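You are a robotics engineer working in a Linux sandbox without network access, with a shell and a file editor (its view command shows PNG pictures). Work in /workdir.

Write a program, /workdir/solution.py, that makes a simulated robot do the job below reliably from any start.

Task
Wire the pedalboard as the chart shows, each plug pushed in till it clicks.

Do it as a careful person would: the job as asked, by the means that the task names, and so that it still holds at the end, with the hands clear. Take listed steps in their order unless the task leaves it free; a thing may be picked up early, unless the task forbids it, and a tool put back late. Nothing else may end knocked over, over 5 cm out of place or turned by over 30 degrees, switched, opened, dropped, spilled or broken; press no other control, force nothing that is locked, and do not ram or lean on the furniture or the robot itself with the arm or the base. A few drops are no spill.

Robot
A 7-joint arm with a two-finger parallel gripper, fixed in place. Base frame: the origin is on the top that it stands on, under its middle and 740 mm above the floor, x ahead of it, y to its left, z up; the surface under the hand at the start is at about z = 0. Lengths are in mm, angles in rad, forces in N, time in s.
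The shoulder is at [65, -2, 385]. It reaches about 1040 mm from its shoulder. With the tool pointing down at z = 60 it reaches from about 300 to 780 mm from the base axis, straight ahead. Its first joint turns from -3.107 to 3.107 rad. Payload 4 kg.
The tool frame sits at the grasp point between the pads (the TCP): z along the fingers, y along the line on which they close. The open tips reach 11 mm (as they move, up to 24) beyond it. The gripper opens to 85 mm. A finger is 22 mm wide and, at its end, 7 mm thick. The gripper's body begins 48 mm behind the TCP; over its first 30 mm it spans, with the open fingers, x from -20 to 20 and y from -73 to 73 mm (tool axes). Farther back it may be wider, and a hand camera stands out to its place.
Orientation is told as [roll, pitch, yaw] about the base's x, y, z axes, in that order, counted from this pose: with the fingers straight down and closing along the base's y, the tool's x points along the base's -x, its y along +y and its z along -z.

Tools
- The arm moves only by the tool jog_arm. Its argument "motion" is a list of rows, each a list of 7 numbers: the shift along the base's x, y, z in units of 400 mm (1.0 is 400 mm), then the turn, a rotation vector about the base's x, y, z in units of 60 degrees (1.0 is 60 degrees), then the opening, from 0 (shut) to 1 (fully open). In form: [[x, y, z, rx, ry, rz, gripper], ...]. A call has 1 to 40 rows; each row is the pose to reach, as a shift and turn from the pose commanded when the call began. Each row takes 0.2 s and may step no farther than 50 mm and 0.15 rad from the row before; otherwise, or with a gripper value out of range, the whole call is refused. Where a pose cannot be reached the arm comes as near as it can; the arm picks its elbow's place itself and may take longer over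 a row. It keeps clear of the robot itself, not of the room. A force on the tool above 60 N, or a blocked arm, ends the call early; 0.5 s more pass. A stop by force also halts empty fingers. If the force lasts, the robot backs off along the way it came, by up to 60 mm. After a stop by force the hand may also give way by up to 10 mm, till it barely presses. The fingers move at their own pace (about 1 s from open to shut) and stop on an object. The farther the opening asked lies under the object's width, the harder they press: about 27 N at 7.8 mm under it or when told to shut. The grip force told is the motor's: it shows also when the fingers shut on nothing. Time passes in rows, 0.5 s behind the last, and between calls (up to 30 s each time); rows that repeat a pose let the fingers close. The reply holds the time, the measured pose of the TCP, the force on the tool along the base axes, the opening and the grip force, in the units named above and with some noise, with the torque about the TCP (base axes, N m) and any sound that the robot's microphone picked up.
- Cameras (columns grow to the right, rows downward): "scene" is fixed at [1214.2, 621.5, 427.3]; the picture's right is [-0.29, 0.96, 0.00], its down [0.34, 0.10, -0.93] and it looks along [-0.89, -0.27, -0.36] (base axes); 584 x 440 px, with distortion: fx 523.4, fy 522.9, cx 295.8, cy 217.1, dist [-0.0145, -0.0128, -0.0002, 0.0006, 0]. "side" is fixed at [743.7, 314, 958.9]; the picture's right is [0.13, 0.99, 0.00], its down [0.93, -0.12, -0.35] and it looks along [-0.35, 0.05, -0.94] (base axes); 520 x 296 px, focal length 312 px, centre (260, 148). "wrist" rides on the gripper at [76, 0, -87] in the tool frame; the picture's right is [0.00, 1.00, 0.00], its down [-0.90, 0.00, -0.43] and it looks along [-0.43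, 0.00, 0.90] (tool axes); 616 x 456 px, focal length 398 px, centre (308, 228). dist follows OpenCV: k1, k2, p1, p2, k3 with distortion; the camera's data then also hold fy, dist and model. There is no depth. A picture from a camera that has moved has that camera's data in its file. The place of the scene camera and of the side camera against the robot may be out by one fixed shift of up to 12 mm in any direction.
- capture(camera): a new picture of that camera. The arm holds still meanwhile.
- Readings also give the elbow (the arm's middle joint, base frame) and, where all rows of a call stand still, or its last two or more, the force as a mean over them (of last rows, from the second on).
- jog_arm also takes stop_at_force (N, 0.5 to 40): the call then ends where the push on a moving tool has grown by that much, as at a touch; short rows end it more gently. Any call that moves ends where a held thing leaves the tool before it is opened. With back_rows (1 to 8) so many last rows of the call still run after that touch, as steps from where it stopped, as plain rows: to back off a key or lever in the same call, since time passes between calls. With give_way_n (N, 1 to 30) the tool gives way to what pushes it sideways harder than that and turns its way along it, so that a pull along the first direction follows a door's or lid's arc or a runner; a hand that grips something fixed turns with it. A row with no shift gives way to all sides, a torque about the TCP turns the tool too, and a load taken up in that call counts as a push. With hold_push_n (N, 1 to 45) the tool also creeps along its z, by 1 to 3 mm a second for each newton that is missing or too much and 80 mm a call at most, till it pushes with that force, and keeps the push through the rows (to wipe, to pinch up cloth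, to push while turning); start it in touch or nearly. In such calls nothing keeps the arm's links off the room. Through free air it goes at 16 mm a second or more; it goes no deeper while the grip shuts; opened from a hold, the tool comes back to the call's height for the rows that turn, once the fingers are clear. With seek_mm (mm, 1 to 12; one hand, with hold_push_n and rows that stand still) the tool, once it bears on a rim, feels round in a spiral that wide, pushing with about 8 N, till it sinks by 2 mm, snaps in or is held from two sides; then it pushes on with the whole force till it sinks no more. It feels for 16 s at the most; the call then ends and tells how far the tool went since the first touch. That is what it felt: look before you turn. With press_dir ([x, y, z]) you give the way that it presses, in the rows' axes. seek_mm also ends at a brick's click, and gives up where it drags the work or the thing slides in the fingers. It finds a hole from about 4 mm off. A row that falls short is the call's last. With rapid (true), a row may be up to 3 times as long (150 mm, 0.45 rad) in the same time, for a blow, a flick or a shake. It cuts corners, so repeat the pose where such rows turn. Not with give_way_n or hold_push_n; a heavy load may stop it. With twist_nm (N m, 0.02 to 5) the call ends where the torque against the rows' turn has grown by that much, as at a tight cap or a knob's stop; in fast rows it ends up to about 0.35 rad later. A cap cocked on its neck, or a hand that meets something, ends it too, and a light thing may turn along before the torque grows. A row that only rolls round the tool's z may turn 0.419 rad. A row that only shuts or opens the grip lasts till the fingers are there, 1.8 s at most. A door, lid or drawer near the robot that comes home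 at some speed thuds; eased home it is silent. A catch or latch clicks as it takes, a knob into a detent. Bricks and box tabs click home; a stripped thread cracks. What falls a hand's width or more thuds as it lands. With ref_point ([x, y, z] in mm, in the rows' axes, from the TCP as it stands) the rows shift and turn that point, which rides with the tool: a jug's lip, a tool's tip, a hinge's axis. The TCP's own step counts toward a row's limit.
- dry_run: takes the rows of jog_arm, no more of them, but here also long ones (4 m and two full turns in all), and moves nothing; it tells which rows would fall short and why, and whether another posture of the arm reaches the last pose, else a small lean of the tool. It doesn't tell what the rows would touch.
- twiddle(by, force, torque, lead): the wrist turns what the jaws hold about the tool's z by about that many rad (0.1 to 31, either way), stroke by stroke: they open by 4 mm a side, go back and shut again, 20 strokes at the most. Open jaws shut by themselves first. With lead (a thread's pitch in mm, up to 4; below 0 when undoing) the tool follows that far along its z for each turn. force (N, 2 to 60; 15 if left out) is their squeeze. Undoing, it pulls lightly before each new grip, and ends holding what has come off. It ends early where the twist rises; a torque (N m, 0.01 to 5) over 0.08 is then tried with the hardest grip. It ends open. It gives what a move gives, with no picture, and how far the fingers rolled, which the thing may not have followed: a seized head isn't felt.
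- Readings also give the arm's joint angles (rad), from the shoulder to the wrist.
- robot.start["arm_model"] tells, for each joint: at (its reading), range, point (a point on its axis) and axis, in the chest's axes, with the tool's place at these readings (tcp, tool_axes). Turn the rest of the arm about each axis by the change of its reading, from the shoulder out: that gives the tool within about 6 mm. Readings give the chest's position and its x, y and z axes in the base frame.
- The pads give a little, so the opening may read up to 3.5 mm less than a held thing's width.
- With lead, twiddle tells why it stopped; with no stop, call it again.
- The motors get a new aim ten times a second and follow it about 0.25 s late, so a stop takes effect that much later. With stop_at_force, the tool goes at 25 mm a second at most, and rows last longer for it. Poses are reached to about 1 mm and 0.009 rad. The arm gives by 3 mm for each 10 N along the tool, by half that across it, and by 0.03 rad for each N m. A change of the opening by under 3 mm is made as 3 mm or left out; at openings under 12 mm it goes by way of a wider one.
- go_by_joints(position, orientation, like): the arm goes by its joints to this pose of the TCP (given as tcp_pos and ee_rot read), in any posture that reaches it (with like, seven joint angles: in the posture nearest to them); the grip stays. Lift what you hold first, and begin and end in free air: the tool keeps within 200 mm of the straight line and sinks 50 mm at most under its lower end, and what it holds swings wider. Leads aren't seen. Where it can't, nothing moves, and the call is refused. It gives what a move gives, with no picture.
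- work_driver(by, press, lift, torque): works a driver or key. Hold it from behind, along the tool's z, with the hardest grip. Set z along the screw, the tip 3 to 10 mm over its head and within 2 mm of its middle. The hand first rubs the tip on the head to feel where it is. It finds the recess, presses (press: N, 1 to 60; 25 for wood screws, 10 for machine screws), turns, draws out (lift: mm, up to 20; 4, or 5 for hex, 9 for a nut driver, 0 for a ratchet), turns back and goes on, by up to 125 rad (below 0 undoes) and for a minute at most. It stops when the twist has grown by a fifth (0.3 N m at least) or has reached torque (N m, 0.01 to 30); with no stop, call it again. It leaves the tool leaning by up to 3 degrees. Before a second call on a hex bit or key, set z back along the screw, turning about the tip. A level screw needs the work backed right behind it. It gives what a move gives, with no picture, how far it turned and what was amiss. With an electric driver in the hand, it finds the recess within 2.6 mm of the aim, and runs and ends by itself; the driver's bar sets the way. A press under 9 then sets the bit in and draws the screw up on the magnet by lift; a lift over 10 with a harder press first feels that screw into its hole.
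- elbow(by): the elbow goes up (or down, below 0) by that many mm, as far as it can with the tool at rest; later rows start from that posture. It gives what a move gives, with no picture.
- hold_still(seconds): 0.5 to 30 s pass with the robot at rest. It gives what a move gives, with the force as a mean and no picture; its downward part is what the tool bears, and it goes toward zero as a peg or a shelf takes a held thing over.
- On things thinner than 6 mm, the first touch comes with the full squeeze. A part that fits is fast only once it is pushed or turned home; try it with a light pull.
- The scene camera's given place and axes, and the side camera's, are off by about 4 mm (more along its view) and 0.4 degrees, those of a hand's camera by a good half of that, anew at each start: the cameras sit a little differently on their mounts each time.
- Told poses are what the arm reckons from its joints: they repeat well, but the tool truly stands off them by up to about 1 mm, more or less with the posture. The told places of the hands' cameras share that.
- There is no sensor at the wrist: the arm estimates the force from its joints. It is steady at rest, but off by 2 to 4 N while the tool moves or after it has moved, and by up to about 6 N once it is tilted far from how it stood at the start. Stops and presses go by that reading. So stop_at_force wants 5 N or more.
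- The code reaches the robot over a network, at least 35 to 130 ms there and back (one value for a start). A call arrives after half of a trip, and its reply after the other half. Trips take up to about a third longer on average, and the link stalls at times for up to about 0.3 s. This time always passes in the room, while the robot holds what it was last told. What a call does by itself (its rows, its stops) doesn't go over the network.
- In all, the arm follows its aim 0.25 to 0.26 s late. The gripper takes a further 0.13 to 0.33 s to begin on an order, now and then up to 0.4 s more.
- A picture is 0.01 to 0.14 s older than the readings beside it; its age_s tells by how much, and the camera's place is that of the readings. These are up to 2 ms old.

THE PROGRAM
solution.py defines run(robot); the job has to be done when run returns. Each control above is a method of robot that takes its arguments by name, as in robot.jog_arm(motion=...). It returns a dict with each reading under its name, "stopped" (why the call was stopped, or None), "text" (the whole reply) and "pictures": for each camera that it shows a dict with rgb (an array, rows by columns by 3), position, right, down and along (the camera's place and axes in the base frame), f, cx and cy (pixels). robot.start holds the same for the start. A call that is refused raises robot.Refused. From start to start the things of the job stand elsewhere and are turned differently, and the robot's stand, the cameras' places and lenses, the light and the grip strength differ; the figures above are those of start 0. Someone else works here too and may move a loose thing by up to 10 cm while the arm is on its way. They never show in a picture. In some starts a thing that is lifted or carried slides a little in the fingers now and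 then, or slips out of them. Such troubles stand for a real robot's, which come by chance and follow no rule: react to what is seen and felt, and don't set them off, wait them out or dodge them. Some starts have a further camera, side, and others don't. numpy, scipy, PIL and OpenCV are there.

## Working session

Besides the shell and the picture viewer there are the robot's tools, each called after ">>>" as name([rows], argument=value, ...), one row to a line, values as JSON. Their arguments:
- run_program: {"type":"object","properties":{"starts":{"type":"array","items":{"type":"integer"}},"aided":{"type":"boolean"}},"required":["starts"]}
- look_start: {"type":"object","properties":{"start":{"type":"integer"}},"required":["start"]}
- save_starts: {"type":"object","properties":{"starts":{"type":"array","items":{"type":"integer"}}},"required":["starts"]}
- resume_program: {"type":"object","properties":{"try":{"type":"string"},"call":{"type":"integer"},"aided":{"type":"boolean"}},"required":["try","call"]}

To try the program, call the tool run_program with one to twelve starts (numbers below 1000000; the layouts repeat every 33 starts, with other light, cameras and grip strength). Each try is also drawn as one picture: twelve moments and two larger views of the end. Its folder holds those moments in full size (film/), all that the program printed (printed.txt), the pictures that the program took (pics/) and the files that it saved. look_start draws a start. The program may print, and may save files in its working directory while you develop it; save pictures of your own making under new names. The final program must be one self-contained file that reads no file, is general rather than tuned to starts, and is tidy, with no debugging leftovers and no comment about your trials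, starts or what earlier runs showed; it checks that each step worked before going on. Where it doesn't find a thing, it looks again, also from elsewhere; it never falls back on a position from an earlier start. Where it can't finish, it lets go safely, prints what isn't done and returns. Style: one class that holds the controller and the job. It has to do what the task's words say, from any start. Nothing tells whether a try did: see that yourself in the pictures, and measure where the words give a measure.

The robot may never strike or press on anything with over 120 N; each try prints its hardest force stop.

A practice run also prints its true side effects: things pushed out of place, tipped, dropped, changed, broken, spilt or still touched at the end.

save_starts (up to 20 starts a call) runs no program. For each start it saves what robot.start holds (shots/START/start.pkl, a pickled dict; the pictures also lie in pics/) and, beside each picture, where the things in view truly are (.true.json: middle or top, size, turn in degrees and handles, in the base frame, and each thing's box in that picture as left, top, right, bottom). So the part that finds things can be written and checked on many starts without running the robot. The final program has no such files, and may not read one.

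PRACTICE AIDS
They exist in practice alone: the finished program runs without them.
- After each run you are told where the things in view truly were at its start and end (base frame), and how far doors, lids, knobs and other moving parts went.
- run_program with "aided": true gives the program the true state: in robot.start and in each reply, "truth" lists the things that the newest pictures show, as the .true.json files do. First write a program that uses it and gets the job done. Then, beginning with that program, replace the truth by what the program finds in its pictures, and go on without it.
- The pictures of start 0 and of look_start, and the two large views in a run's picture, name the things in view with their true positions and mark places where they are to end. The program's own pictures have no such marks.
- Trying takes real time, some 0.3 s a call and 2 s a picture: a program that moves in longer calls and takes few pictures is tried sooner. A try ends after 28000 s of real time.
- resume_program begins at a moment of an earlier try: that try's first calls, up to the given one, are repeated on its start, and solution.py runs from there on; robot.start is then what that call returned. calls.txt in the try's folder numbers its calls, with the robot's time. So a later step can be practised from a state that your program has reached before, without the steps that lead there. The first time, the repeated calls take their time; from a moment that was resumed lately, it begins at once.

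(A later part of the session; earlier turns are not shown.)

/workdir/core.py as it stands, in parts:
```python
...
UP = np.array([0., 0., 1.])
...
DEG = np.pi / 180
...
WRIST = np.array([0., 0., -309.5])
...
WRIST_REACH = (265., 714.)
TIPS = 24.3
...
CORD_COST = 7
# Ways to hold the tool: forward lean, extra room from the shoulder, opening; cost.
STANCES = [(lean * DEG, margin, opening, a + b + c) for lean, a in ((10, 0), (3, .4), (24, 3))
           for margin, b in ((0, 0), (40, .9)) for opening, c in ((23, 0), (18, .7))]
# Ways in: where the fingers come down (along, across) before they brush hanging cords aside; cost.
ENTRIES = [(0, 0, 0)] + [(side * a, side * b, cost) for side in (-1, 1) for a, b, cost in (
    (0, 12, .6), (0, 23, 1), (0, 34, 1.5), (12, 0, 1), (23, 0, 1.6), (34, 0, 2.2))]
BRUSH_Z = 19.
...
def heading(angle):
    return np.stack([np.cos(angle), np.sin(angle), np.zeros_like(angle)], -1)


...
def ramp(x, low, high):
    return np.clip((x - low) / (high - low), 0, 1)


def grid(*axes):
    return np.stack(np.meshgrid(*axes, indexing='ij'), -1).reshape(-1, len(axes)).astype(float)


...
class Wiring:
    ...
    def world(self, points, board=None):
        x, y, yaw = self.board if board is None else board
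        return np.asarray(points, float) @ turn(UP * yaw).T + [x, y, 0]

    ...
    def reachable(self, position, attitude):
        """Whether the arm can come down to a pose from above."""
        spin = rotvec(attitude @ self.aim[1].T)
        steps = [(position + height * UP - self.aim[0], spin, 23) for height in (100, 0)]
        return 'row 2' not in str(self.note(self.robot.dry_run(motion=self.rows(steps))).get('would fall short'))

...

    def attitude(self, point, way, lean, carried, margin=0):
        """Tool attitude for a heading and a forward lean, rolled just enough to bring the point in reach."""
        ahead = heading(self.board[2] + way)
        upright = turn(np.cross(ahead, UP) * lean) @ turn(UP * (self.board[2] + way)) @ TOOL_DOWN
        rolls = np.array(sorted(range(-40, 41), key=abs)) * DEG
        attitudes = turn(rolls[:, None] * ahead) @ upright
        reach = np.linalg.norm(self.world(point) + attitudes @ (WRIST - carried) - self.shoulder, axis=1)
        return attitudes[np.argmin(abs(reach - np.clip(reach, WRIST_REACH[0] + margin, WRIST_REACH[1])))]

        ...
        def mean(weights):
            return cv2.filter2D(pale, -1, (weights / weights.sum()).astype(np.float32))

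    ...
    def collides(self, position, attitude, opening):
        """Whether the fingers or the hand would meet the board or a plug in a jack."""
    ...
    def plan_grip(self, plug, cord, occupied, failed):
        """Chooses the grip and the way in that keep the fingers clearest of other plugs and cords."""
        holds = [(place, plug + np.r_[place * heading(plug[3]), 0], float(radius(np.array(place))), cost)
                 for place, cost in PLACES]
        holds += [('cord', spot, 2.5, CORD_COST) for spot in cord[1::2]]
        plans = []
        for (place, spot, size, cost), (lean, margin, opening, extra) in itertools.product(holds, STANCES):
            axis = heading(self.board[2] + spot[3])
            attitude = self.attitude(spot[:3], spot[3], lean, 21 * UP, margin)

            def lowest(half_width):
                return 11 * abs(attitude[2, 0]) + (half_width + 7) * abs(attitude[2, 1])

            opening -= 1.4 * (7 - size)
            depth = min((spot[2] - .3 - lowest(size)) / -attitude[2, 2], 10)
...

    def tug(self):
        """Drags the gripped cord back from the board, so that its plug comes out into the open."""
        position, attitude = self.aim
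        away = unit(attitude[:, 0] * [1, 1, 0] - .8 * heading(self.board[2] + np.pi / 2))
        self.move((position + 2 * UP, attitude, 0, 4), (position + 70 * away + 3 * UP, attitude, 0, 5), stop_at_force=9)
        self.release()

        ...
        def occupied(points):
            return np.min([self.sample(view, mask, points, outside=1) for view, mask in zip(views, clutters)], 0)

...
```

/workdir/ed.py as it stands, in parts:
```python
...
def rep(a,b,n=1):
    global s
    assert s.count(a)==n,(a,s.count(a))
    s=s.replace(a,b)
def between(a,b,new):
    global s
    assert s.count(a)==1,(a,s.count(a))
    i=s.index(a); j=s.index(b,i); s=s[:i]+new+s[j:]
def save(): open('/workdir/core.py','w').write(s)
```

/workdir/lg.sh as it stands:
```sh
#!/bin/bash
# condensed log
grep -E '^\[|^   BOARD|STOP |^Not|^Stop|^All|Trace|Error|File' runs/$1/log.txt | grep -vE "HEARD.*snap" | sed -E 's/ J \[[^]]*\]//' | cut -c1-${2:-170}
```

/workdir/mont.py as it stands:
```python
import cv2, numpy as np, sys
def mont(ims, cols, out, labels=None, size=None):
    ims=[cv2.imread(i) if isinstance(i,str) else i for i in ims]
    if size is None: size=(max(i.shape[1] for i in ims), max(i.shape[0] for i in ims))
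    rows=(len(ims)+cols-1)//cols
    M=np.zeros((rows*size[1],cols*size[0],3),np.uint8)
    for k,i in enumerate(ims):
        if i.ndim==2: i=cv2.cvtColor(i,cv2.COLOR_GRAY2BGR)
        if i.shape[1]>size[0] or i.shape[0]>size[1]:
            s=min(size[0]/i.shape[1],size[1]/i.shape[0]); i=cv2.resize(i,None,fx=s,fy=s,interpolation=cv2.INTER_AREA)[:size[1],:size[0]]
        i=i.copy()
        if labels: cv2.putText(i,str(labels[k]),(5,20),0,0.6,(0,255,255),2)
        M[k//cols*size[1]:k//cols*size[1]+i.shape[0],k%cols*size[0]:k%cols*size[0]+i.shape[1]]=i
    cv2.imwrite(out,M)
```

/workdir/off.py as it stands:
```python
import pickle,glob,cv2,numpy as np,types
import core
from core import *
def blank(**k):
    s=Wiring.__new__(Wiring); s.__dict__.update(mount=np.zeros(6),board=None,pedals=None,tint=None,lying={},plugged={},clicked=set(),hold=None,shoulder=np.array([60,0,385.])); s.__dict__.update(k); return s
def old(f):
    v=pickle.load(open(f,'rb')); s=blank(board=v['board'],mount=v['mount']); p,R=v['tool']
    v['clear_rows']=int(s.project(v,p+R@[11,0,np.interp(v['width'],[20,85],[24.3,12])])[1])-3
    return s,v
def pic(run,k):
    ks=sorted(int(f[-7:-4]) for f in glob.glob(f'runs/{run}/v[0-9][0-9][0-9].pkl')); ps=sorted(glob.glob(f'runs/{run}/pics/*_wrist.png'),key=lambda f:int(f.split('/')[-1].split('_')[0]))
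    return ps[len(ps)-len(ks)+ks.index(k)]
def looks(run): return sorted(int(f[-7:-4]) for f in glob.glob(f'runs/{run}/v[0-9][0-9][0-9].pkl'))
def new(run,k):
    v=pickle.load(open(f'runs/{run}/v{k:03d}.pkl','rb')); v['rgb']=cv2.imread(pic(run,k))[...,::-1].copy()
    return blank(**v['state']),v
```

```bash
cd /workdir && cat sh.py; grep -nE "STEP|LOOK.*overview|LAY" runs/016_start8/log.txt | cut -c1-230 | head -60
```

```text
# usage: sh.py run:k,k,k run:k ...   [cols]
import sys,os
from off import *
from mont import mont
if os.path.exists('v/a.png'): os.remove('v/a.png')
ims=[];lab=[];cols=3;full=False
for a in sys.argv[1:]:
    if a=='full': full=True; continue
    if ':' not in a: cols=int(a); continue
    r,ks=a.split(':')
    for k in ks.split(','):
        k=str(min(looks(r),key=lambda x:abs(x-int(k)))); im=cv2.imread(pic(r,int(k))); ims.append(im if full else im[:330]); lab.append(r[-9:]+' #'+k)
if os.path.exists('v/a.png'): os.remove('v/a.png')
mont(ims,cols,'v/a.png',lab)
22:   LOOK#14 overview r(-209,-164,7;132) r(-173,-135,7;124) y(-82,-90,7;95) y(-34,-96,7;65) b(-0,-111,7;91) b(48,-110,7;91) w(103,-106,7;84) w(151,-112,7;84) g(221,-109,7;95) g(269,-105,7;95)
25:   LOOK#16 overview r(-209,-164,7;132) r(-173,-135,7;124) y(-82,-90,7;95) y(-34,-96,7;65) b(-0,-111,7;91) b(48,-109,7;91) w(103,-105,7;84) w(151,-111,7;84) g(221,-109,7;95) g(269,-105,7;95)
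36:[39] LAY [-257. -150.]
42:   LOOK#31 overview r(-260,-144,7;119) r(-205,-100,7;117) y(-81,-99,7;72) y(-48,-119,7;44) b(0,-111,7;91) b(48,-109,7;91) w(103,-105,7;84) w(151,-111,7;84) g(222,-108,7;95) g(270,-104,7;95)
44:[53] STEP yellow 0 1 real 108
46:   LOOK#33 overview r(-260,-144,7;119) r(-205,-100,7;117) y(-81,-99,7;72) y(-48,-119,7;44) b(-0,-111,7;91) b(48,-109,7;91) w(103,-105,7;84) w(151,-111,7;84) g(221,-109,7;95) g(270,-104,7;95)
70:[87] STEP yellow 0 4 real 202
72:   LOOK#52 overview r(-261,-133,8;128) r(-204,-100,7;117) y(-188,-18,44;90) y(-55,-111,7;49) b(-0,-111,7;91) b(48,-110,7;91) w(103,-106,7;84) w(151,-112,7;84) g(221,-109,7;95) g(269,-105,7;95)
97:[119] STEP blue 0 3 real 296
99:   LOOK#72 overview r(-244,-134,7;153) r(-206,-86,8;149) y(-188,-19,44;90) y(-60,-20,44;92) b(-0,-112,7;91) b(48,-110,7;91) w(103,-106,7;84) w(151,-112,7;84) g(222,-109,7;95) g(270,-105,7;95)
124:[154] STEP blue 0 6 real 399
126:   LOOK#92 overview r(-244,-133,7;154) r(-206,-85,8;149) y(-188,-18,44;90) b(-106,-18,44;90) y(-60,-19,44;91) b(50,-100,7;51) w(103,-106,7;84) w(151,-111,7;84) g(222,-109,7;95) g(270,-104,7;95)
151:[188] STEP white 0 5 real 504
153:   LOOK#112 overview r(-240,-137,7;155) r(-209,-87,7;147) y(-188,-19,44;90) b(-106,-19,44;90) y(-60,-19,44;91) b(22,-19,44;90) w(103,-106,7;84) w(151,-112,7;84) g(222,-109,7;95) g(270,-105,7;95)
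177:[224] STEP white 0 8 real 617
179:   LOOK#131 overview r(-240,-135,7;155) r(-211,-84,8;148) y(-188,-18,44;90) b(-106,-18,44;90) y(-60,-19,44;91) w(-24,-18,44;91) b(22,-19,44;90) w(149,-105,7;43) g(221,-109,7;95) g(270,-105,7;95)
205:[258] STEP green 0 7 real 728
207:   LOOK#152 overview r(-240,-136,7;155) r(-211,-84,7;148) y(-188,-18,44;90) b(-106,-18,44;90) y(-60,-18,44;91) w(-24,-18,44;90) b(22,-19,44;90) w(104,-18,44;90) g(221,-109,7;95) g(269,-105,7;95)
233:[297] STEP green 0 10 real 853
235:   LOOK#173 overview r(-240,-136,7;155) r(-211,-85,7;147) y(-188,-18,44;90) b(-106,-18,44;90) y(-60,-19,44;91) w(-24,-18,44;90) b(22,-19,44;90) g(58,-18,44;90) w(104,-18,44;90) g(263,-99,7;40)
241:   LOOK#177 overview r(-240,-136,7;155) r(-211,-85,7;147) y(-188,-18,44;90) b(-106,-18,44;90) y(-60,-19,44;91) w(-24,-18,44;90) b(22,-19,44;90) g(58,-18,44;90) w(104,-18,44;90) g(263,-99,7;40)
247:   LOOK#181 overview r(-241,-136,7;155) r(-211,-85,7;147) y(-189,-18,44;90) b(-107,-18,44;90) y(-60,-19,44;91) w(-25,-18,44;90) b(21,-19,44;90) g(58,-18,44;90) w(104,-18,44;90) g(262,-99,7;40)
253:   LOOK#185 overview r(-241,-136,7;155) r(-212,-85,7;147) y(-189,-19,44;90) b(-107,-19,44;90) y(-61,-19,44;91) w(-25,-19,44;90) b(21,-19,44;90) g(57,-19,44;90) w(103,-18,44;90) g(262,-99,7;40)
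259:   LOOK#189 overview r(-240,-136,7;155) r(-211,-85,7;147) y(-188,-18,44;90) b(-106,-18,44;90) y(-60,-19,44;91) w(-24,-18,44;90) b(22,-19,44;90) g(58,-18,44;90) w(104,-18,44;90) g(263,-98,7;40)
265:   LOOK#193 overview r(-241,-136,7;155) r(-211,-85,7;147) y(-188,-18,44;90) b(-106,-18,44;90) y(-60,-19,44;91) w(-24,-18,44;90) b(22,-19,44;90) g(58,-18,44;90) w(104,-18,44;90) g(262,-98,7;40)
271:   LOOK#197 overview r(-240,-136,7;155) r(-211,-85,7;147) y(-188,-18,44;90) b(-106,-18,44;90) y(-60,-19,44;91) w(-24,-18,44;90) b(22,-19,44;90) g(58,-18,44;90) w(104,-18,44;90) g(263,-98,7;40)
277:   LOOK#201 overview r(-241,-137,7;155) r(-212,-86,7;147) y(-189,-19,44;90) b(-107,-19,44;90) y(-61,-19,44;91) w(-25,-19,44;90) b(21,-19,44;90) g(57,-19,44;90) w(103,-18,44;90) g(262,-99,7;40)
282:[334] STEP red -1 9 real 926
284:   LOOK#205 overview r(-240,-136,7;155) r(-211,-85,7;147) y(-188,-18,44;90) b(-106,-18,44;90) y(-60,-19,44;91) w(-24,-18,44;90) b(22,-19,44;90) g(58,-18,44;90) w(104,-18,44;90) g(263,-98,7;40)
310:[382] STEP red -1 2 real 1193
312:   LOOK#226 overview y(-187,-18,44;91) r(-122,-39,12;127) b(-106,-18,44;91) y(-60,-19,44;92) w(-24,-18,44;90) b(22,-19,44;90) g(58,-19,44;90) w(104,-18,44;90) r(140,-19,44;89) g(263,-99,7;40)
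315:   LOOK#228 overview y(-187,-18,44;91) r(-122,-39,12;127) b(-106,-18,44;91) y(-60,-19,44;92) w(-24,-18,44;90) b(22,-19,44;90) g(58,-18,44;90) w(104,-18,44;90) r(140,-18,44;89) g(263,-99,7;40)
328:   LOOK#238 overview y(-187,-18,44;91) r(-117,-33,12;122) b(-106,-18,44;91) y(-60,-19,44;92) w(-24,-18,44;90) b(22,-19,44;90) g(58,-18,44;90) w(104,-18,44;90) r(140,-18,44;89) g(262,-99,7;40)
341:   LOOK#248 overview y(-187,-18,44;91) r(-117,-34,12;123) b(-106,-18,44;91) y(-60,-18,44;92) w(-24,-18,44;90) b(22,-19,44;91) g(58,-18,44;90) w(104,-18,44;90) r(140,-18,44;89) g(263,-98,7;40)
354:   LOOK#258 overview y(-187,-18,44;91) r(-118,-34,12;123) b(-106,-18,44;91) y(-60,-19,44;92) w(-24,-18,44;90) b(22,-19,44;91) g(58,-18,44;90) w(104,-18,44;90) r(140,-18,44;89) g(263,-98,7;40)
367:   LOOK#268 overview y(-187,-18,44;91) r(-117,-34,12;122) b(-106,-18,44;91) y(-60,-19,44;92) w(-24,-18,44;90) b(22,-19,44;91) g(58,-18,44;90) w(104,-18,44;90) r(140,-18,44;89) g(263,-98,7;40)
380:   LOOK#278 overview y(-187,-18,44;91) r(-117,-34,12;123) b(-106,-18,44;91) y(-60,-19,44;92) w(-24,-18,44;90) b(22,-19,44;91) g(58,-18,44;90) w(104,-18,44;90) r(140,-18,44;89) g(263,-98,7;40)
393:   LOOK#288 overview y(-187,-18,44;91) r(-120,-36,12;125) b(-106,-18,44;91) y(-60,-19,44;92) w(-24,-18,44;90) b(22,-19,44;91) g(58,-18,44;90) w(104,-18,44;90) r(140,-18,44;89) g(263,-98,7;40)
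406:   LOOK#298 overview y(-187,-18,44;91) r(-117,-34,12;122) b(-106,-18,44;91) y(-60,-19,44;92) w(-24,-18,44;90) b(22,-19,44;91) g(58,-18,44;91) w(104,-18,44;90) r(140,-18,44;89) g(263,-98,7;40)
419:   LOOK#308 overview y(-187,-18,44;91) r(-119,-35,12;124) b(-106,-18,44;91) y(-59,-19,44;92) w(-24,-18,44;90) b(22,-19,44;91) g(59,-18,44;91) w(104,-18,44;90) r(140,-18,44;89) g(263,-98,7;40)
425:   LOOK#310 overview y(-187,-18,44;91) r(-119,-35,12;124) b(-106,-18,44;91) y(-60,-19,44;92) w(-24,-18,44;90) b(22,-19,44;91) g(58,-18,44;91) w(104,-18,44;90) r(140,-18,44;89) g(263,-99,7;40)
432:   LOOK#312 overview y(-187,-18,44;91) r(-119,-35,12;124) b(-106,-18,44;91) y(-60,-19,44;92) w(-24,-18,44;90) b(22,-19,44;91) g(58,-18,44;91) w(104,-18,44;90) r(140,-18,44;89) g(263,-99,7;40)
437:[513] STEP green 0 10 real 1562
439:   LOOK#314 overview y(-187,-18,44;91) r(-119,-35,12;124) b(-106,-18,44;91) y(-60,-19,44;92) w(-24,-18,44;90) b(22,-19,44;91) g(58,-18,44;91) w(104,-18,44;90) r(140,-18,44;89) g(263,-99,7;40)
445:   LOOK#318 overview y(-187,-18,44;91) r(-119,-35,12;124) b(-106,-18,44;91) y(-60,-19,44;92) w(-24,-18,44;90) b(22,-19,44;91) g(58,-18,44;91) w(104,-18,44;90) r(140,-18,44;89) g(262,-98,7;40)
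451:   LOOK#322 overview y(-187,-18,44;91) r(-119,-35,12;124) b(-106,-18,44;91) y(-60,-19,44;92) w(-24,-18,44;90) b(22,-19,44;91) g(58,-18,44;91) w(104,-18,44;90) r(140,-18,44;89) g(263,-99,7;40)
457:   LOOK#326 overview y(-187,-18,44;91) r(-119,-35,12;124) b(-106,-18,44;91) y(-60,-19,44;92) w(-24,-18,44;90) b(22,-19,44;91) g(58,-18,44;91) w(104,-18,44;90) r(140,-18,44;89) g(263,-98,7;40)
463:   LOOK#330 overview y(-187,-18,44;91) r(-119,-35,12;124) b(-106,-18,44;91) y(-60,-19,44;92) w(-24,-18,44;90) b(22,-19,44;91) g(58,-18,44;91) w(104,-18,44;90) r(140,-18,44;89) g(263,-99,7;40)
469:   LOOK#334 overview y(-187,-18,44;91) r(-119,-35,12;124) b(-106,-18,44;91) y(-60,-19,44;92) w(-24,-18,44;90) b(22,-19,44;91) g(58,-18,44;91) w(104,-18,44;90) r(140,-18,44;89) g(263,-98,7;40)
475:   LOOK#338 overview y(-187,-18,44;91) r(-119,-35,12;124) b(-106,-18,44;91) y(-60,-19,44;92) w(-24,-18,44;90) b(22,-19,44;91) g(58,-18,44;91) w(104,-18,44;90) r(140,-18,44;89) g(263,-98,7;40)
481:   LOOK#342 overview y(-187,-18,44;91) r(-119,-35,12;124) b(-106,-18,44;91) y(-59,-19,44;92) w(-24,-18,44;90) b(23,-19,44;91) g(59,-18,44;91) w(105,-18,44;90) r(140,-18,44;89) g(263,-98,7;40)
486:[550] STEP red -1 2 real 1631
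488:   LOOK#346 overview y(-187,-18,44;91) r(-119,-35,12;124) b(-106,-18,44;91) y(-60,-19,44;92) w(-24,-18,44;90) b(22,-19,44;91) g(58,-18,44;91) w(104,-18,44;90) r(140,-18,44;89) g(262,-99,7;40)
501:   LOOK#356 overview y(-186,-18,44;91) r(-117,-35,12;123) b(-105,-18,44;91) y(-59,-18,44;92) w(-23,-18,44;90) b(23,-18,44;91) g(59,-18,44;91) w(105,-17,44;90) r(141,-18,44;89) g(264,-98,7;40)
514:   LOOK#366 overview y(-187,-18,44;91) r(-119,-36,12;124) b(-106,-18,44;91) y(-60,-19,44;92) w(-24,-18,44;90) b(22,-19,44;91) g(58,-18,44;90) w(104,-18,44;90) r(140,-18,44;89) g(263,-98,7;40)
527:   LOOK#376 overview y(-187,-18,44;91) r(-116,-33,12;121) b(-106,-18,44;91) y(-60,-19,44;92) w(-24,-18,44;90) b(22,-19,44;91) g(58,-18,44;90) w(104,-18,44;90) r(140,-18,44;89) g(263,-98,7;40)
540:   LOOK#386 overview y(-187,-18,44;91) r(-117,-33,12;122) b(-106,-18,44;90) y(-60,-19,44;92) w(-24,-18,44;90) b(22,-19,44;91) g(58,-18,44;91) w(104,-18,44;90) r(140,-18,44;89) g(263,-98,7;40)
553:   LOOK#396 overview y(-187,-18,44;91) r(-117,-33,12;122) b(-106,-18,44;91) y(-60,-19,44;92) w(-24,-18,44;90) b(22,-19,44;91) g(58,-18,44;91) w(104,-18,44;90) r(140,-18,44;89) g(263,-98,7;40)
566:   LOOK#406 overview y(-188,-18,44;91) r(-119,-34,12;123) b(-107,-18,44;91) y(-61,-19,44;92) w(-25,-18,44;90) b(21,-19,44;91) g(57,-18,44;91) w(103,-18,44;90) r(139,-18,44;89) g(262,-99,7;40)
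579:   LOOK#416 overview y(-187,-18,44;91) r(-119,-36,12;124) b(-106,-18,44;91) y(-59,-19,44;92) w(-24,-18,44;90) b(22,-19,44;91) g(58,-18,44;90) w(104,-18,44;90) r(140,-18,44;89) g(263,-98,7;40)
```

```bash
cd /workdir && python sh.py 016_start8:14,31,52,72,205,226
```

```text
(no output)
```

View /workdir/v/a.png

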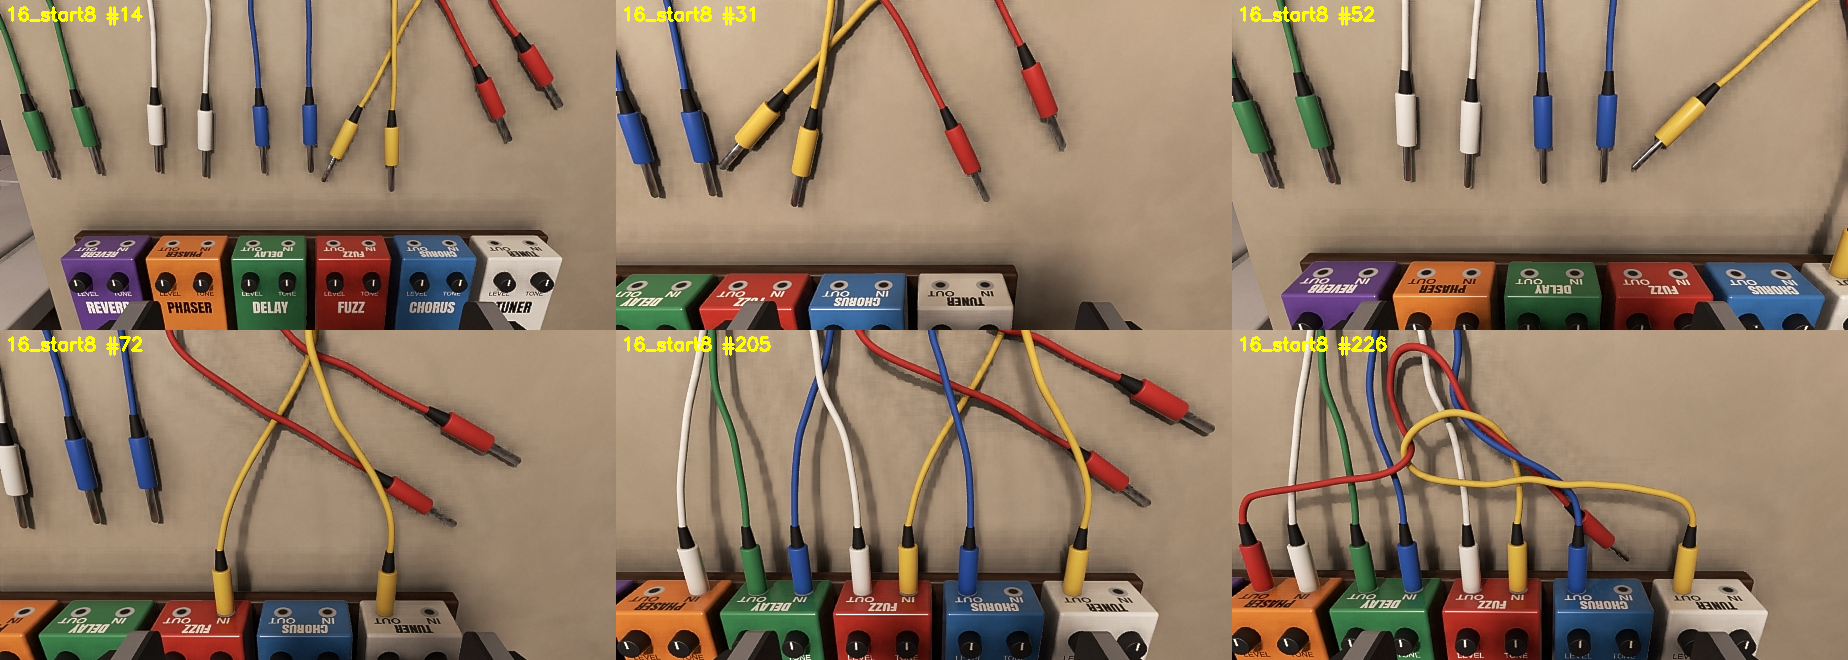

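```bash
cd /workdir && ls runs | grep 017; ./lg.sh 017* 200 2>/dev/null | head -0; d=$(ls runs | grep 017); ./lg.sh $d 150 | sed -n '/STEP red/,$p' | sed -E 's/STOP stopped in row ([0-9]+).*/STOP r\1/' | head -50; grep -n LOOK runs/$d/log.txt | cut -c1-30 | tr '\n' ' '
```

```text
017_start8
[475] STEP red -1 2 real 266
[479] LOCATE red [-120.  -38.   11.  135.] err [ 1.9  0.6 -4.9] 8
[479] PLAN ('cord', 0, 34) cost 11.4 open 17 lean 3 roll -0 LOOSE
[497] PICK FAILED
[501] LOCATE red [-117.  -29.    7.  138.] err [ 0.4  1.8 -4.9] 4
[501] PLAN ('cord', 0, 23) cost 10.4 open 12 lean 3 roll 0 LOOSE
[519] PICK FAILED
[524] LOCATE red [-125.  -31.    8.  144.] err [ 1.2 -0.3 -2. ] 4
[524] PLAN ('cord', 0, 34) cost 12.2 open 17 lean 3 roll 0 LOOSE
[542] PICK FAILED
[546] LOCATE red [-125.  -24.    7.  148.] err [ 1.4 -0.4 -3. ] 3
[546] PLAN ('cord', 0, 23) cost 13.8 open 17 lean 10 roll 0 LOOSE
[565] PICK FAILED
[569] LOCATE red [-114.  -25.    7.  145.] err [ 0.8 -0.1 -3. ] 2
[569] PLAN ('cord', 0, 23) cost 15.8 open 17 lean 10 roll 0 LOOSE
[588] PICK FAILED
[594] LOCATE red [-126.  -29.    7.  145.] err [ 0.9 -0.9 -1.7] 4
[594] PLAN ('cord', 0, 34) cost 16.2 open 17 lean 3 roll -0 LOOSE
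    jog#343 24 stop=8 at [-40.3 -94.8  30.2] err [-0.3  1.1  4.1] 0.4 F [-2.5 -0.3  3. ] w 17.2 STOP r24
[610] PICK FAILED
[615] LOCATE red [-138.  -33.    7.  153.] err [ 1.2 -0.3 -3. ] 4
[615] PLAN (-3, 0, 0) cost 64.0 open 23 lean 10 roll -0 firm
    jog#353 18 stop=8 at [-129.7  -37.7   50.8] err [ 2.9 -1.6 23.7] 0.3 F [-0.6  0.2  2.3] w 22.5 STOP r11
[628] PICK FAILED
[634] LOCATE red [-139.  -33.    7.  153.] err [ 0.5 -0.1 -3. ] 4
[634] PLAN ('cord', 0, 34) cost 21.6 open 12 lean 10 roll -0 LOOSE
    jog#363 24 stop=8 at [-44.6 -85.2  32.5] err [ 1.7 -1.4  5.4] 0.2 F [-1.7 -1.1  4.8] w 12.4 STOP r24
[649] PICK FAILED
[656] STEP red -1 2 real 1166
[661] LOCATE red [-141.  -30.    7.  150.] err [ 0.4  0.3 -1.7] 3
[661] PLAN ('cord', 0, 23) cost 17.1 open 17 lean 24 roll -0 LOOSE
[680] PICK FAILED
[684] LOCATE red [-135.  -30.    7.  153.] err [ 0.8  0.3 -3. ] 4
[684] PLAN ('cord', 0, 34) cost 19.0 open 12 lean 24 roll -0 LOOSE
[704] PICK FAILED
[708] LOCATE red [-135.  -34.    7.  154.] err [ 1.   0.4 -1.7] 4
[708] PLAN (-3, 0, 0) cost 62.1 open 23 lean 3 roll -0 firm
    jog#403 18 stop=8 at [-130.3  -35.8   52.5] err [ 0.8 -0.5 26.4] 0.4 F [-2.3 -0.1  1.3] w 22.5 STOP r11
[720] PICK FAILED
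[725] LOCATE red [-134.  -34.    7.  154.] err [ 1.2  0.4 -1.7] 4
[725] PLAN (1, 0, 0) cost 63.3 open 23 lean 10 roll 0 firm
    jog#413 18 stop=8 at [-125.   -38.2   72.5] err [ 6.9 -3.2 45.4] 0.1 F [-3.6  1.4  1.6] w 22.9 STOP r7
[735] PICK FAILED
[740] LOCATE red [-135.  -34.    7.  154.] err [ 1.   0.4 -1.7] 4
[740] PLAN ('cord', 0, 34) cost 29.2 open 12 lean 24 roll -0 LOOSE
[758] PICK FAILED
[763] LOCATE red [-141.  -40.    7.  160.] err [ 0.8 -0.5 -3. ] 4
[763] PLAN (-3, 0, 12) cost 64.2 open 23 lean 10 roll -0 firm
    jog#435 20 stop=8 at [-131.9  -44.2   40.6] err [ 2.5 -2.1 13.5] 0.7 F [-0.3 -0.4  1.3] w 22.5 STOP r17
[777] PICK FAILED
3:   LOOK#228 overview y(-187, 6:   LOOK#230 locate  18:   LOOK#240 overview y(-187 21:   LOOK#242 locate  35:   LOOK#255 overview y(-187 38:   LOOK#257 overview y(-187 41:   LOOK#259 locate  50:   LOOK#267 insert  65:   LOOK#277 overview y(-187 68:   LOOK#279 locate  80:   LOOK#289 overview y(-187 83:   LOOK#291 locate  95:   LOOK#301 overview y(-187 98:   LOOK#303 locate  110:   LOOK#313 overview y(-18 113:   LOOK#315 locate  125:   LOOK#325 overview y(-18 128:   LOOK#327 locate  140:   LOOK#337 overview y(-18 143:   LOOK#339 locate  153:   LOOK#347 overview y(-18 156:   LOOK#349 locate  166:   LOOK#357 overview y(-18 169:   LOOK#359 locate  179:   LOOK#367 overview y(-18 185:   LOOK#369 overview y(-18 192:   LOOK#371 overview y(-18 200:   LOOK#373 overview y(-18 203:   LOOK#375 locate  215:   LOOK#385 overview y(-18 218:   LOOK#387 locate  230:   LOOK#397 overview y(-18 233:   LOOK#399 locate  243:   LOOK#407 overview y(-18 246:   LOOK#409 locate  256:   LOOK#417 overview y(-18 259:   LOOK#419 locate  271:   LOOK#429 overview y(-18 274:   LOOK#431 locate  284:   LOOK#439 overview y(-18 287:   LOOK#441 locate  297:   LOOK#449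 overview y(-18 300:   LOOK#451 locate  310:   LOOK#459 overview y(-18 316:   LOOK#461 overview y(-18 323:   LOOK#463 overview y(-18 331:   LOOK#465 overview y(-18 334:   LOOK#467 locate  344:   LOOK#475 overview y(-18 347:   LOOK#477 locate  359:   LOOK#487 overview y(-18 362:   LOOK#489 locate  372:   LOOK#497 overview y(-18 375:   LOOK#499 locate  385:   LOOK#507 overview y(-18 388:   LOOK#509 locate  398:   LOOK#517 overview y(-18 401:   LOOK#519 locate  411:   LOOK#527 overview y(-18 414:   LOOK#529 locate  424:   LOOK#537 overview y(-18 427:   LOOK#539 locate  437:   LOOK#547 overview y(-18 443:   LOOK#549 overview y(-18 450:   LOOK#551 overview y(-18 
```

```bash
cd /workdir && sed -n 68,80p runs/017_start8/log.txt | cut -c1-200; python sh.py 017_start8:277,279,291,303,327,349
```

```text
   LOOK#279 locate 
[479] LOCATE red [-120.  -38.   11.  135.] err [ 1.9  0.6 -4.9] 8
[479] PLAN ('cord', 0, 34) cost 11.4 open 17 lean 3 roll -0 LOOSE
    jog#281 5  at [ -84.2 -115.7  122.2] err [0.4 1.3 0.2] 0.5 F [-0.3  0.6  0.6] w 16.4 J [0.0, 0.8, -0.1, 1.6, 0.0, 0.7, -0.9] 
    jog#282 2  at [ -85.2 -115.    92.5] err [ 0.3  0.8 -0.6] 0.4 F [-1.1  0.4 -0.3] w 16.4 J [0.0, 0.9, -0.1, 1.6, 0.0, 0.7, -0.9] 
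    jog#283 24 stop=8 at [-62.3 -92.3  26.8] err [-0.7 -0.9  0.7] 0.4 F [-3.8 -2.3  3.3] w 15.5 J [0.1, 1.0, -0.1, 1.5, 0.0, 0.6, -0.9] 
    jog#284 1  at [-62.  -91.8  25.4] err [-0.3 -0.4  0.3] 0.4 F [-3.4 -3.4  3.8] w 15.5 J [0.1, 1.0, -0.1, 1.5, 0.0, 0.6, -0.9] 
    jog#285 1  at [-61.2 -90.8  24.9] err [ 0.4  0.6 -0.2] 0.4 F [ 0.4 -0.9  1.2] w 0.0 J [0.1, 1.0, -0.1, 1.5, 0.0, 0.6, -0.9] 
    jog#286 1  at [-64.2 -92.1  24.5] err [-2.5 -0.7 -0.6] 0.6 F [-4.  -1.6  3. ] w 16.0 J [0.1, 1.0, -0.1, 1.5, 0.0, 0.6, -0.9] 
    jog#287 13 stop=9 at [-58.7 -94.5 122.2] err [-0.3  0.8  0.2] 0.2 F [ 0.2  1.2 -0.4] w 16.8 J [0.1, 0.9, -0.1, 1.5, 0.0, 0.8, -1.0] 
[497] PICK FAILED
    jog#288 5  at [  5.2 -82.9 232.7] err [ 0.2  1.1 -0.3] 0.5 F [-0.4  1.  -0.5] w 84.8 J [0.2, 0.8, 0.1, 1.2, -0.1, 1.1, -1.6] 
   LOOK#289 overview y(-187,-18,44;91) r(-118,-31,12;134) b(-106,-18,44;91) y(-60,-19,44;90) w(-24,-18,44;90) b(22,-19,44;91) g(58,-18,44;91) w(104,-18,44;90) r(140,-18,44;89) g(186,-18,44;90)
```

View /workdir/v/a.png

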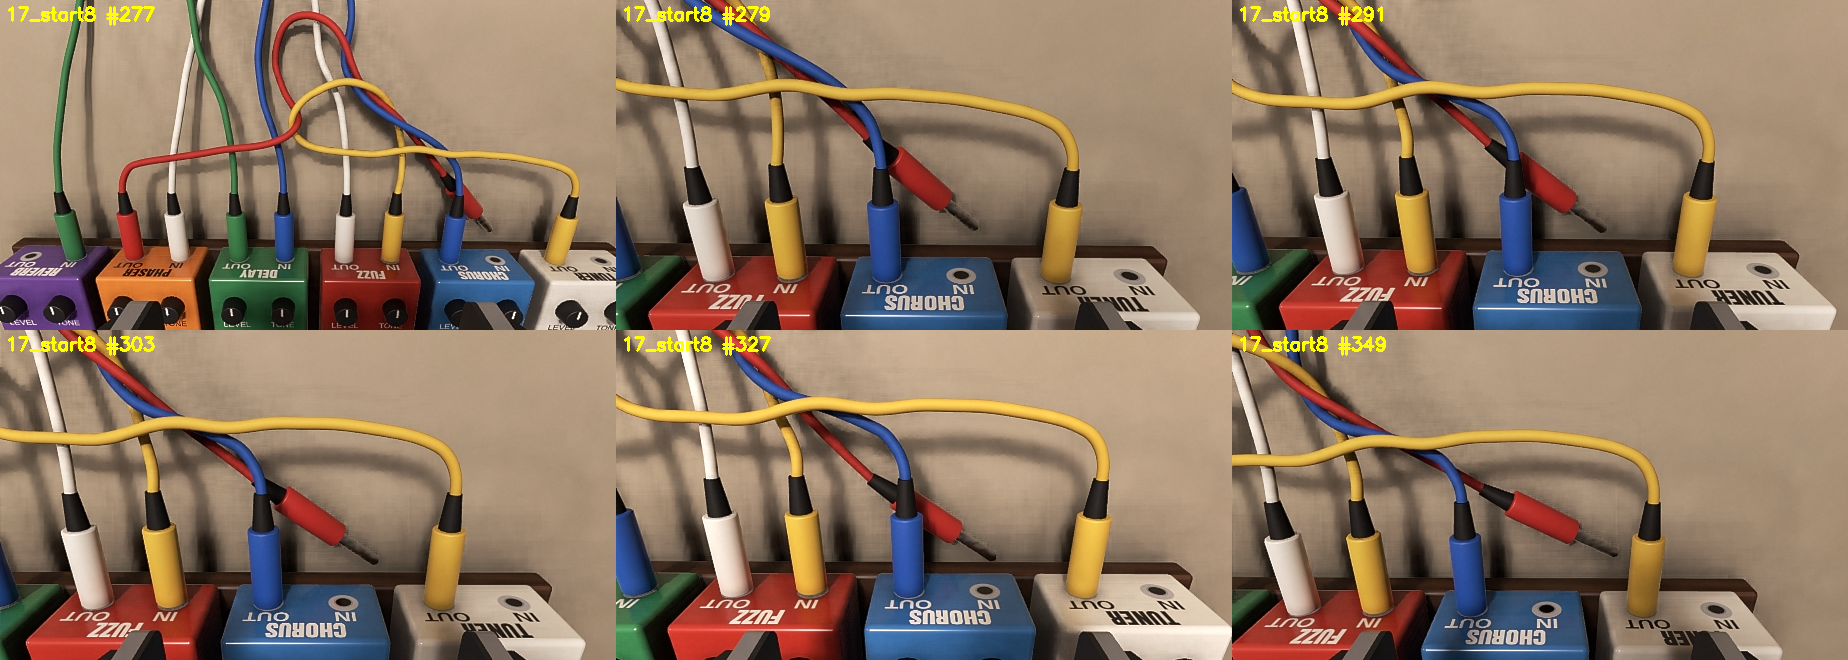

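```bash
cd /workdir && cat t12.py; python - <<'E'
from ed import *
rep("""# Ways to hold the tool: forward lean, extra room from the shoulder, opening; cost.
STANCES = [(lean * DEG, margin, opening, a + b + c) for lean, a in ((10, 0), (3, .4), (24, 3))
           for margin, b in ((0, 0), (40, .9)) for opening, c in ((23, 0), (18, .7))]
""","""# Ways to hold the tool: forward lean, roll, extra room from the shoulder, opening; cost.
STANCES = [(lean * DEG, roll, margin, opening, a + b + c) for lean, a in ((10, 0), (3, .4), (24, 3), (34, 4))
           for roll, margin, b in ((0, 0, 0), (0, 40, .9), (-12, 0, 1.5), (12, 0, 1.5), (-22, 0, 2.5), (22, 0, 2.5))
           for opening, c in ((23, 0), (18, .7))]
""")
rep("""    def attitude(self, point, way, lean, carried, margin=0):
        \"\"\"Tool attitude for a heading and a forward lean, rolled just enough to bring the point in reach.\"\"\"
""","""    def attitude(self, point, way, lean, carried, roll=0, margin=0):
        \"\"\"Tool attitude for a heading and a forward lean, as near the roll (degrees) as the arm's reach allows.\"\"\"
""")
rep("sorted(range(-40, 41), key=abs)","sorted(range(-40, 41), key=lambda angle: abs(angle - roll))")
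between("        plans = []\n        for (place, spot","    def tug(self):",'''        grips = []
        for (place, spot, size, cost), (lean, roll, margin, opening, extra) in itertools.product(holds, STANCES):
            attitude = self.attitude(spot[:3], spot[3], lean, 21 * UP, roll, margin)

            def lowest(half_width):
                return 11 * abs(attitude[2, 0]) + (half_width + 7) * abs(attitude[2, 1])

            opening -= 1.4 * (7 - size)
            depth = min((spot[2] - .3 - lowest(size)) / -attitude[2, 2], 10)
            position = self.world(spot[:3]) - (TIPS - depth) * attitude[:, 2]
            bite = depth + 8 * abs(np.tan(lean))
            firm = size == 7 and bite > 2.2 and lean < 20 * DEG
            cost += extra + 4 * ramp(-bite, -4.5, 1) + 2 * (size == 7 and not firm) + 10 * (place == 'cord') * lean
            cost += 60 * any(self.collides(position - back * attitude[:, 2], attitude, opening) for back in (0, 20))
            reach = np.linalg.norm(position + attitude @ WRIST - self.shoulder)
            cost += .5 * abs(reach - np.clip(reach, WRIST_REACH[0] - 5, WRIST_REACH[1] + 5))
            beside = opening / 2 + np.array([.5, 3.5, 6.5])
            pads = grid(np.linspace(-11, 11, 7), np.r_[-beside, beside], TIPS - np.array([3, 9]))
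            cost += 40 * occupied(position + pads.reshape(-1, 2, 3) @ attitude.T).max(1).mean()
            grips.append(dict(cost=cost, place=place, axis=heading(self.board[2] + spot[3]), stance=(lean, roll, margin),
                              position=position, attitude=attitude, opening=opening, firm=firm, width=2 * size,
                              rest=lowest(opening / 2) - lowest(size)))
        plans = []
        for grip, (along, aside, detour) in itertools.product(sorted(grips, key=lambda grip: grip['cost'])[:140], ENTRIES):
            place, attitude, opening = grip['place'], grip['attitude'], grip['opening']
            entry = along * grip['axis'] + aside * np.cross(UP, grip['axis'])
            column = grid(np.linspace(-13, 13, 8), np.linspace(-1, 1, 11) * (opening / 2 + 7), TIPS - np.arange(21, 52, 6))
            hanging = occupied(grip['position'] + entry + column.reshape(-1, 6, 3) @ attitude.T).max(1).mean()
            cost = grip['cost'] + detour + 25 * hanging
            cost += sum(.6 + 1.2 * (place == old[0]) + .6 * ((along, aside) == old[1:]) + ((place, along, aside) == old)
                        for old in failed)
            if detour and self.collides(grip['position'] + entry + BRUSH_Z * UP, attitude, opening):
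                cost += 60
            plans.append(dict(grip, cost=cost, key=(place, along, aside), entry=entry))
        plans.sort(key=lambda plan: plan['cost'])
        while True:
            plan = plans[0]
            plans = [other for other in plans if other['stance'] != plan['stance']]
            if not plans or self.reachable(plan['position'], plan['attitude']):
                return plan

''')
save()
E
cat ed.py; grep -n "def tug" core.py
```

```text
# replay locate+plan on a logged pair of views: run:wide:top:colour
from off import *
import sys,time
from mont import mont
np.set_printoptions(suppress=True,linewidth=200,precision=1)
ims=[]
for a in sys.argv[1:]:
    run,kw,kt,col=a.split(':'); _,w=new(run,int(kw)); s,t=new(run,int(kt)); s.reachable=lambda *a:True; t0=time.time()
    P=s.find_plugs(t,col) or s.find_plugs(w,col); plug=P[0]; cord=s.trace_cord(t,col,plug); cl=[s.clutter(v,col,plug,cord) for v in(w,t)]
    occ=lambda P:np.min([s.sample(x,m,P,outside=1) for x,m in zip((w,t),cl)],0)
    p=s.plan_grip(plug,cord,occ,[]); print(plug,len(cord),{k:p[k] for k in('cost','key','opening','firm','stance')},s.local(p['position']),round(time.time()-t0,1))
    im=t['rgb'][:330,:,::-1].copy()
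    for x,y in s.project(t,s.world(cord[:,:3])): cv2.circle(im,(int(x),int(y)),2,(255,255,0),-1)
    for sd in(-1,1): cv2.polylines(im,[s.project(t,p['position']+np.array([[x,sd*(p['opening']/2+y),TIPS] for x,y in((-11,0),(11,0),(11,7),(-11,7))])@p['attitude'].T).astype(np.int32)],True,(255,0,255),1)
    ims.append(im)
mont(ims,3,'v/a.png')
s=open('/workdir/core.py').read()
def rep(a,b,n=1):
    global s
    assert s.count(a)==n,(a,s.count(a))
    s=s.replace(a,b)
def between(a,b,new):
    global s
    assert s.count(a)==1,(a,s.count(a))
    i=s.index(a); j=s.index(b,i); s=s[:i]+new+s[j:]
def save(): open('/workdir/core.py','w').write(s)
799:    def tug(self):
```

```bash
cd /workdir && python - <<'E'
from ed import *
rep("""            cost += sum(.6 + 1.2 * (place == old[0]) + .6 * ((along, aside) == old[1:]) + ((place, along, aside) == old)
                        for old in failed)
""","""            cost += sum(.5 * (place != 'cord') + (place == old[0]) + .6 * ((along, aside) == old[1:])
                        + ((place, along, aside) == old) for old in failed)
""")
save()
E
R=017_start8; python t12.py $R:277:279:red $R:289:291:red $R:301:303:red $R:313:315:red $R:325:327:red $R:347:349:red 2>&1 | sed 's/np.float64//g'
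```

```text
[-120.6  -35.9    7.     2.4] 8 {'cost': (11.3739485836676), 'key': ('cord', 0, 34), 'opening': 16.7, 'firm': False, 'stance': (0.05235987755982989, 0, 0)} [ -41.8 -109.7   25.1] 1.6
[-116.   -30.3    7.     2.5] 10 {'cost': (9.424949880880382), 'key': ('cord', 0, 34), 'opening': 16.7, 'firm': False, 'stance': (0.05235987755982989, 0, 0)} [-45.5 -95.7  25.1] 1.6
[-124.8  -30.5    7.     2.5] 10 {'cost': (9.476720632943403), 'key': ('cord', 0, 34), 'opening': 16.7, 'firm': False, 'stance': (0.05235987755982989, 0, 0)} [-39.8 -98.3  25.1] 1.7
[-125.   -24.4    7.     2.6] 10 {'cost': (10.368778771270948), 'key': ('cord', 0, 34), 'opening': 16.7, 'firm': False, 'stance': (0.17453292519943295, 0, 0)} [-38.6 -93.9  26.1] 1.7
[-113.2  -24.5    7.     2.5] 10 {'cost': (10.251216168996828), 'key': ('cord', 0, 34), 'opening': 16.7, 'firm': False, 'stance': (0.17453292519943295, 0, 0)} [-41.4 -91.6  26.1] 1.7
[-138.8  -32.7    7.     2.7] 6 {'cost': (7.143820649764235), 'key': (-3, 0, 0), 'opening': 23.0, 'firm': np.False_, 'stance': (0.05235987755982989, -22, 0)} [-138.9  -42.4   28.6] 1.5
```

View /workdir/v/a.png

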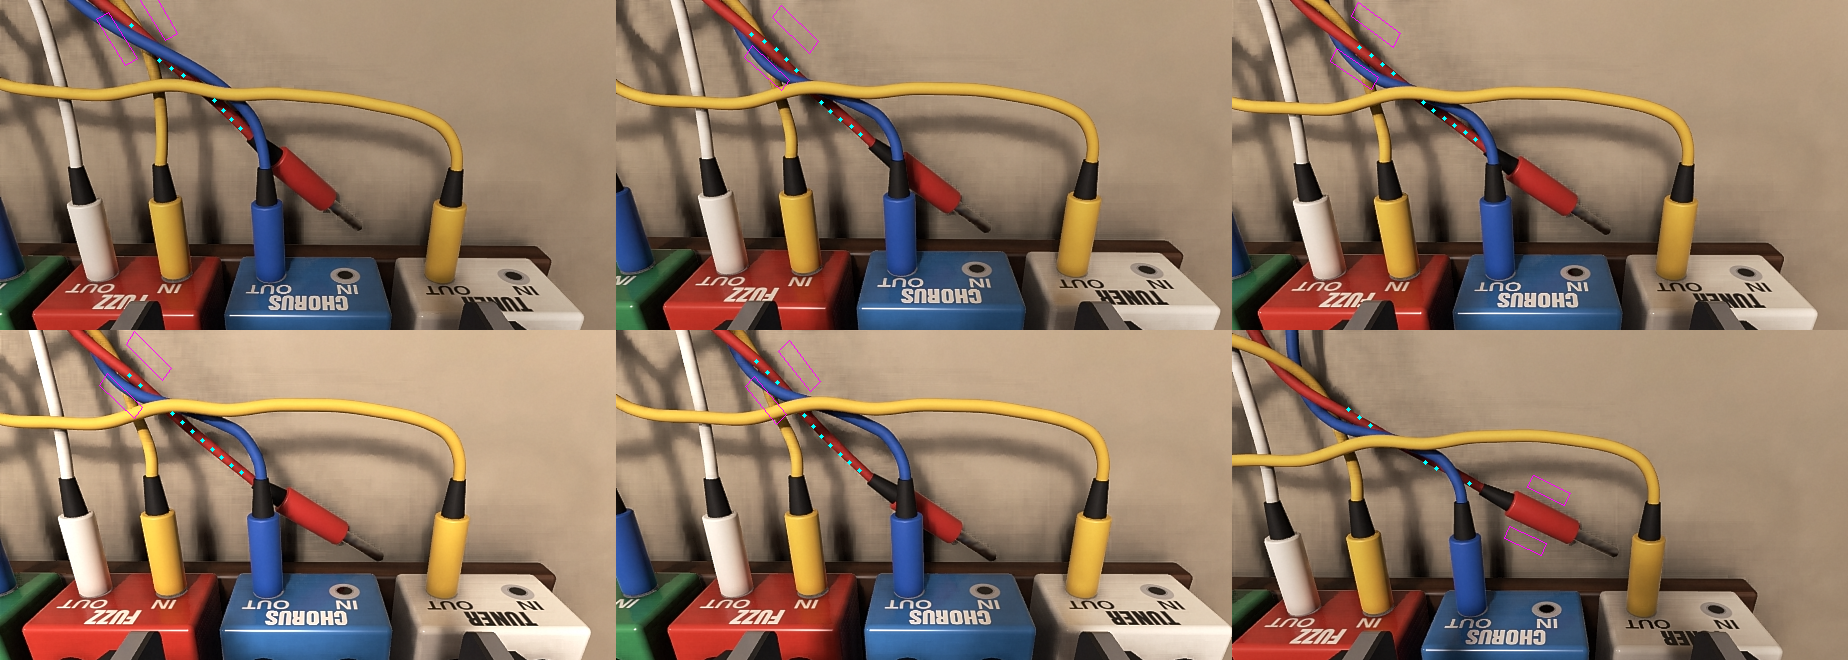

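```bash
cd /workdir && ls shots/8 shots/8/pics runs/016_start8/film; python - <<'E'
import cv2,glob,numpy as np
from mont import mont
fs=sorted(glob.glob('runs/016_start8/film/*'))
print(len(fs),cv2.imread(fs[0]).shape)
E
python sh.py full 016_start8:2,14,16,18,31,33
```

```text
runs/016_start8/film:
00_0s.png
01_37s.png
02_65s.png
03_106s.png
04_159s.png
05_200s.png
06_284s.png
07_366s.png
08_504s.png
09_692s.png
10_768s.png
11_852s.png

shots/8:
pics
start.pkl

shots/8/pics:
000_scene.json
000_scene.png
000_scene.true.json
000_side.json
000_side.png
000_side.true.json
000_wrist.json
000_wrist.png
000_wrist.true.json
12 (400, 640, 3)
```

View /workdir/runs/016_start8/film.png

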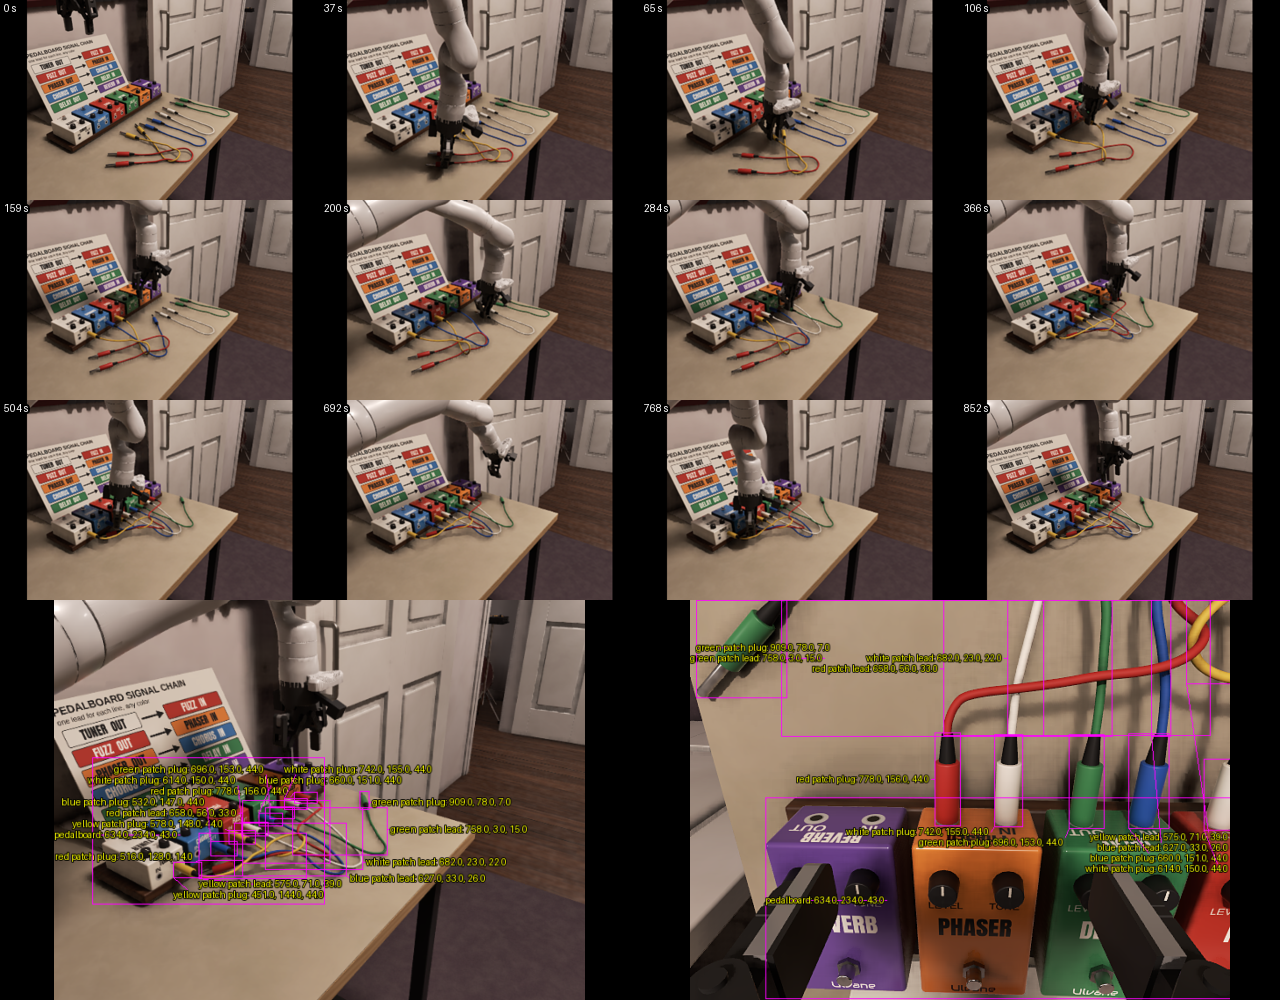

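```bash
cd /workdir && python - <<'E'
import cv2,glob,numpy as np
from mont import mont
fs=sorted(glob.glob('runs/016_start8/film/*'))
ims=[cv2.resize(cv2.imread(f)[230:360,200:420],None,fx=2.7,fy=2.7,interpolation=cv2.INTER_CUBIC) for f in (fs[0],fs[2],fs[3],fs[4],fs[6],fs[9])]
mont(ims,3,'v/a.png')
E
```

```text
(no output)
```

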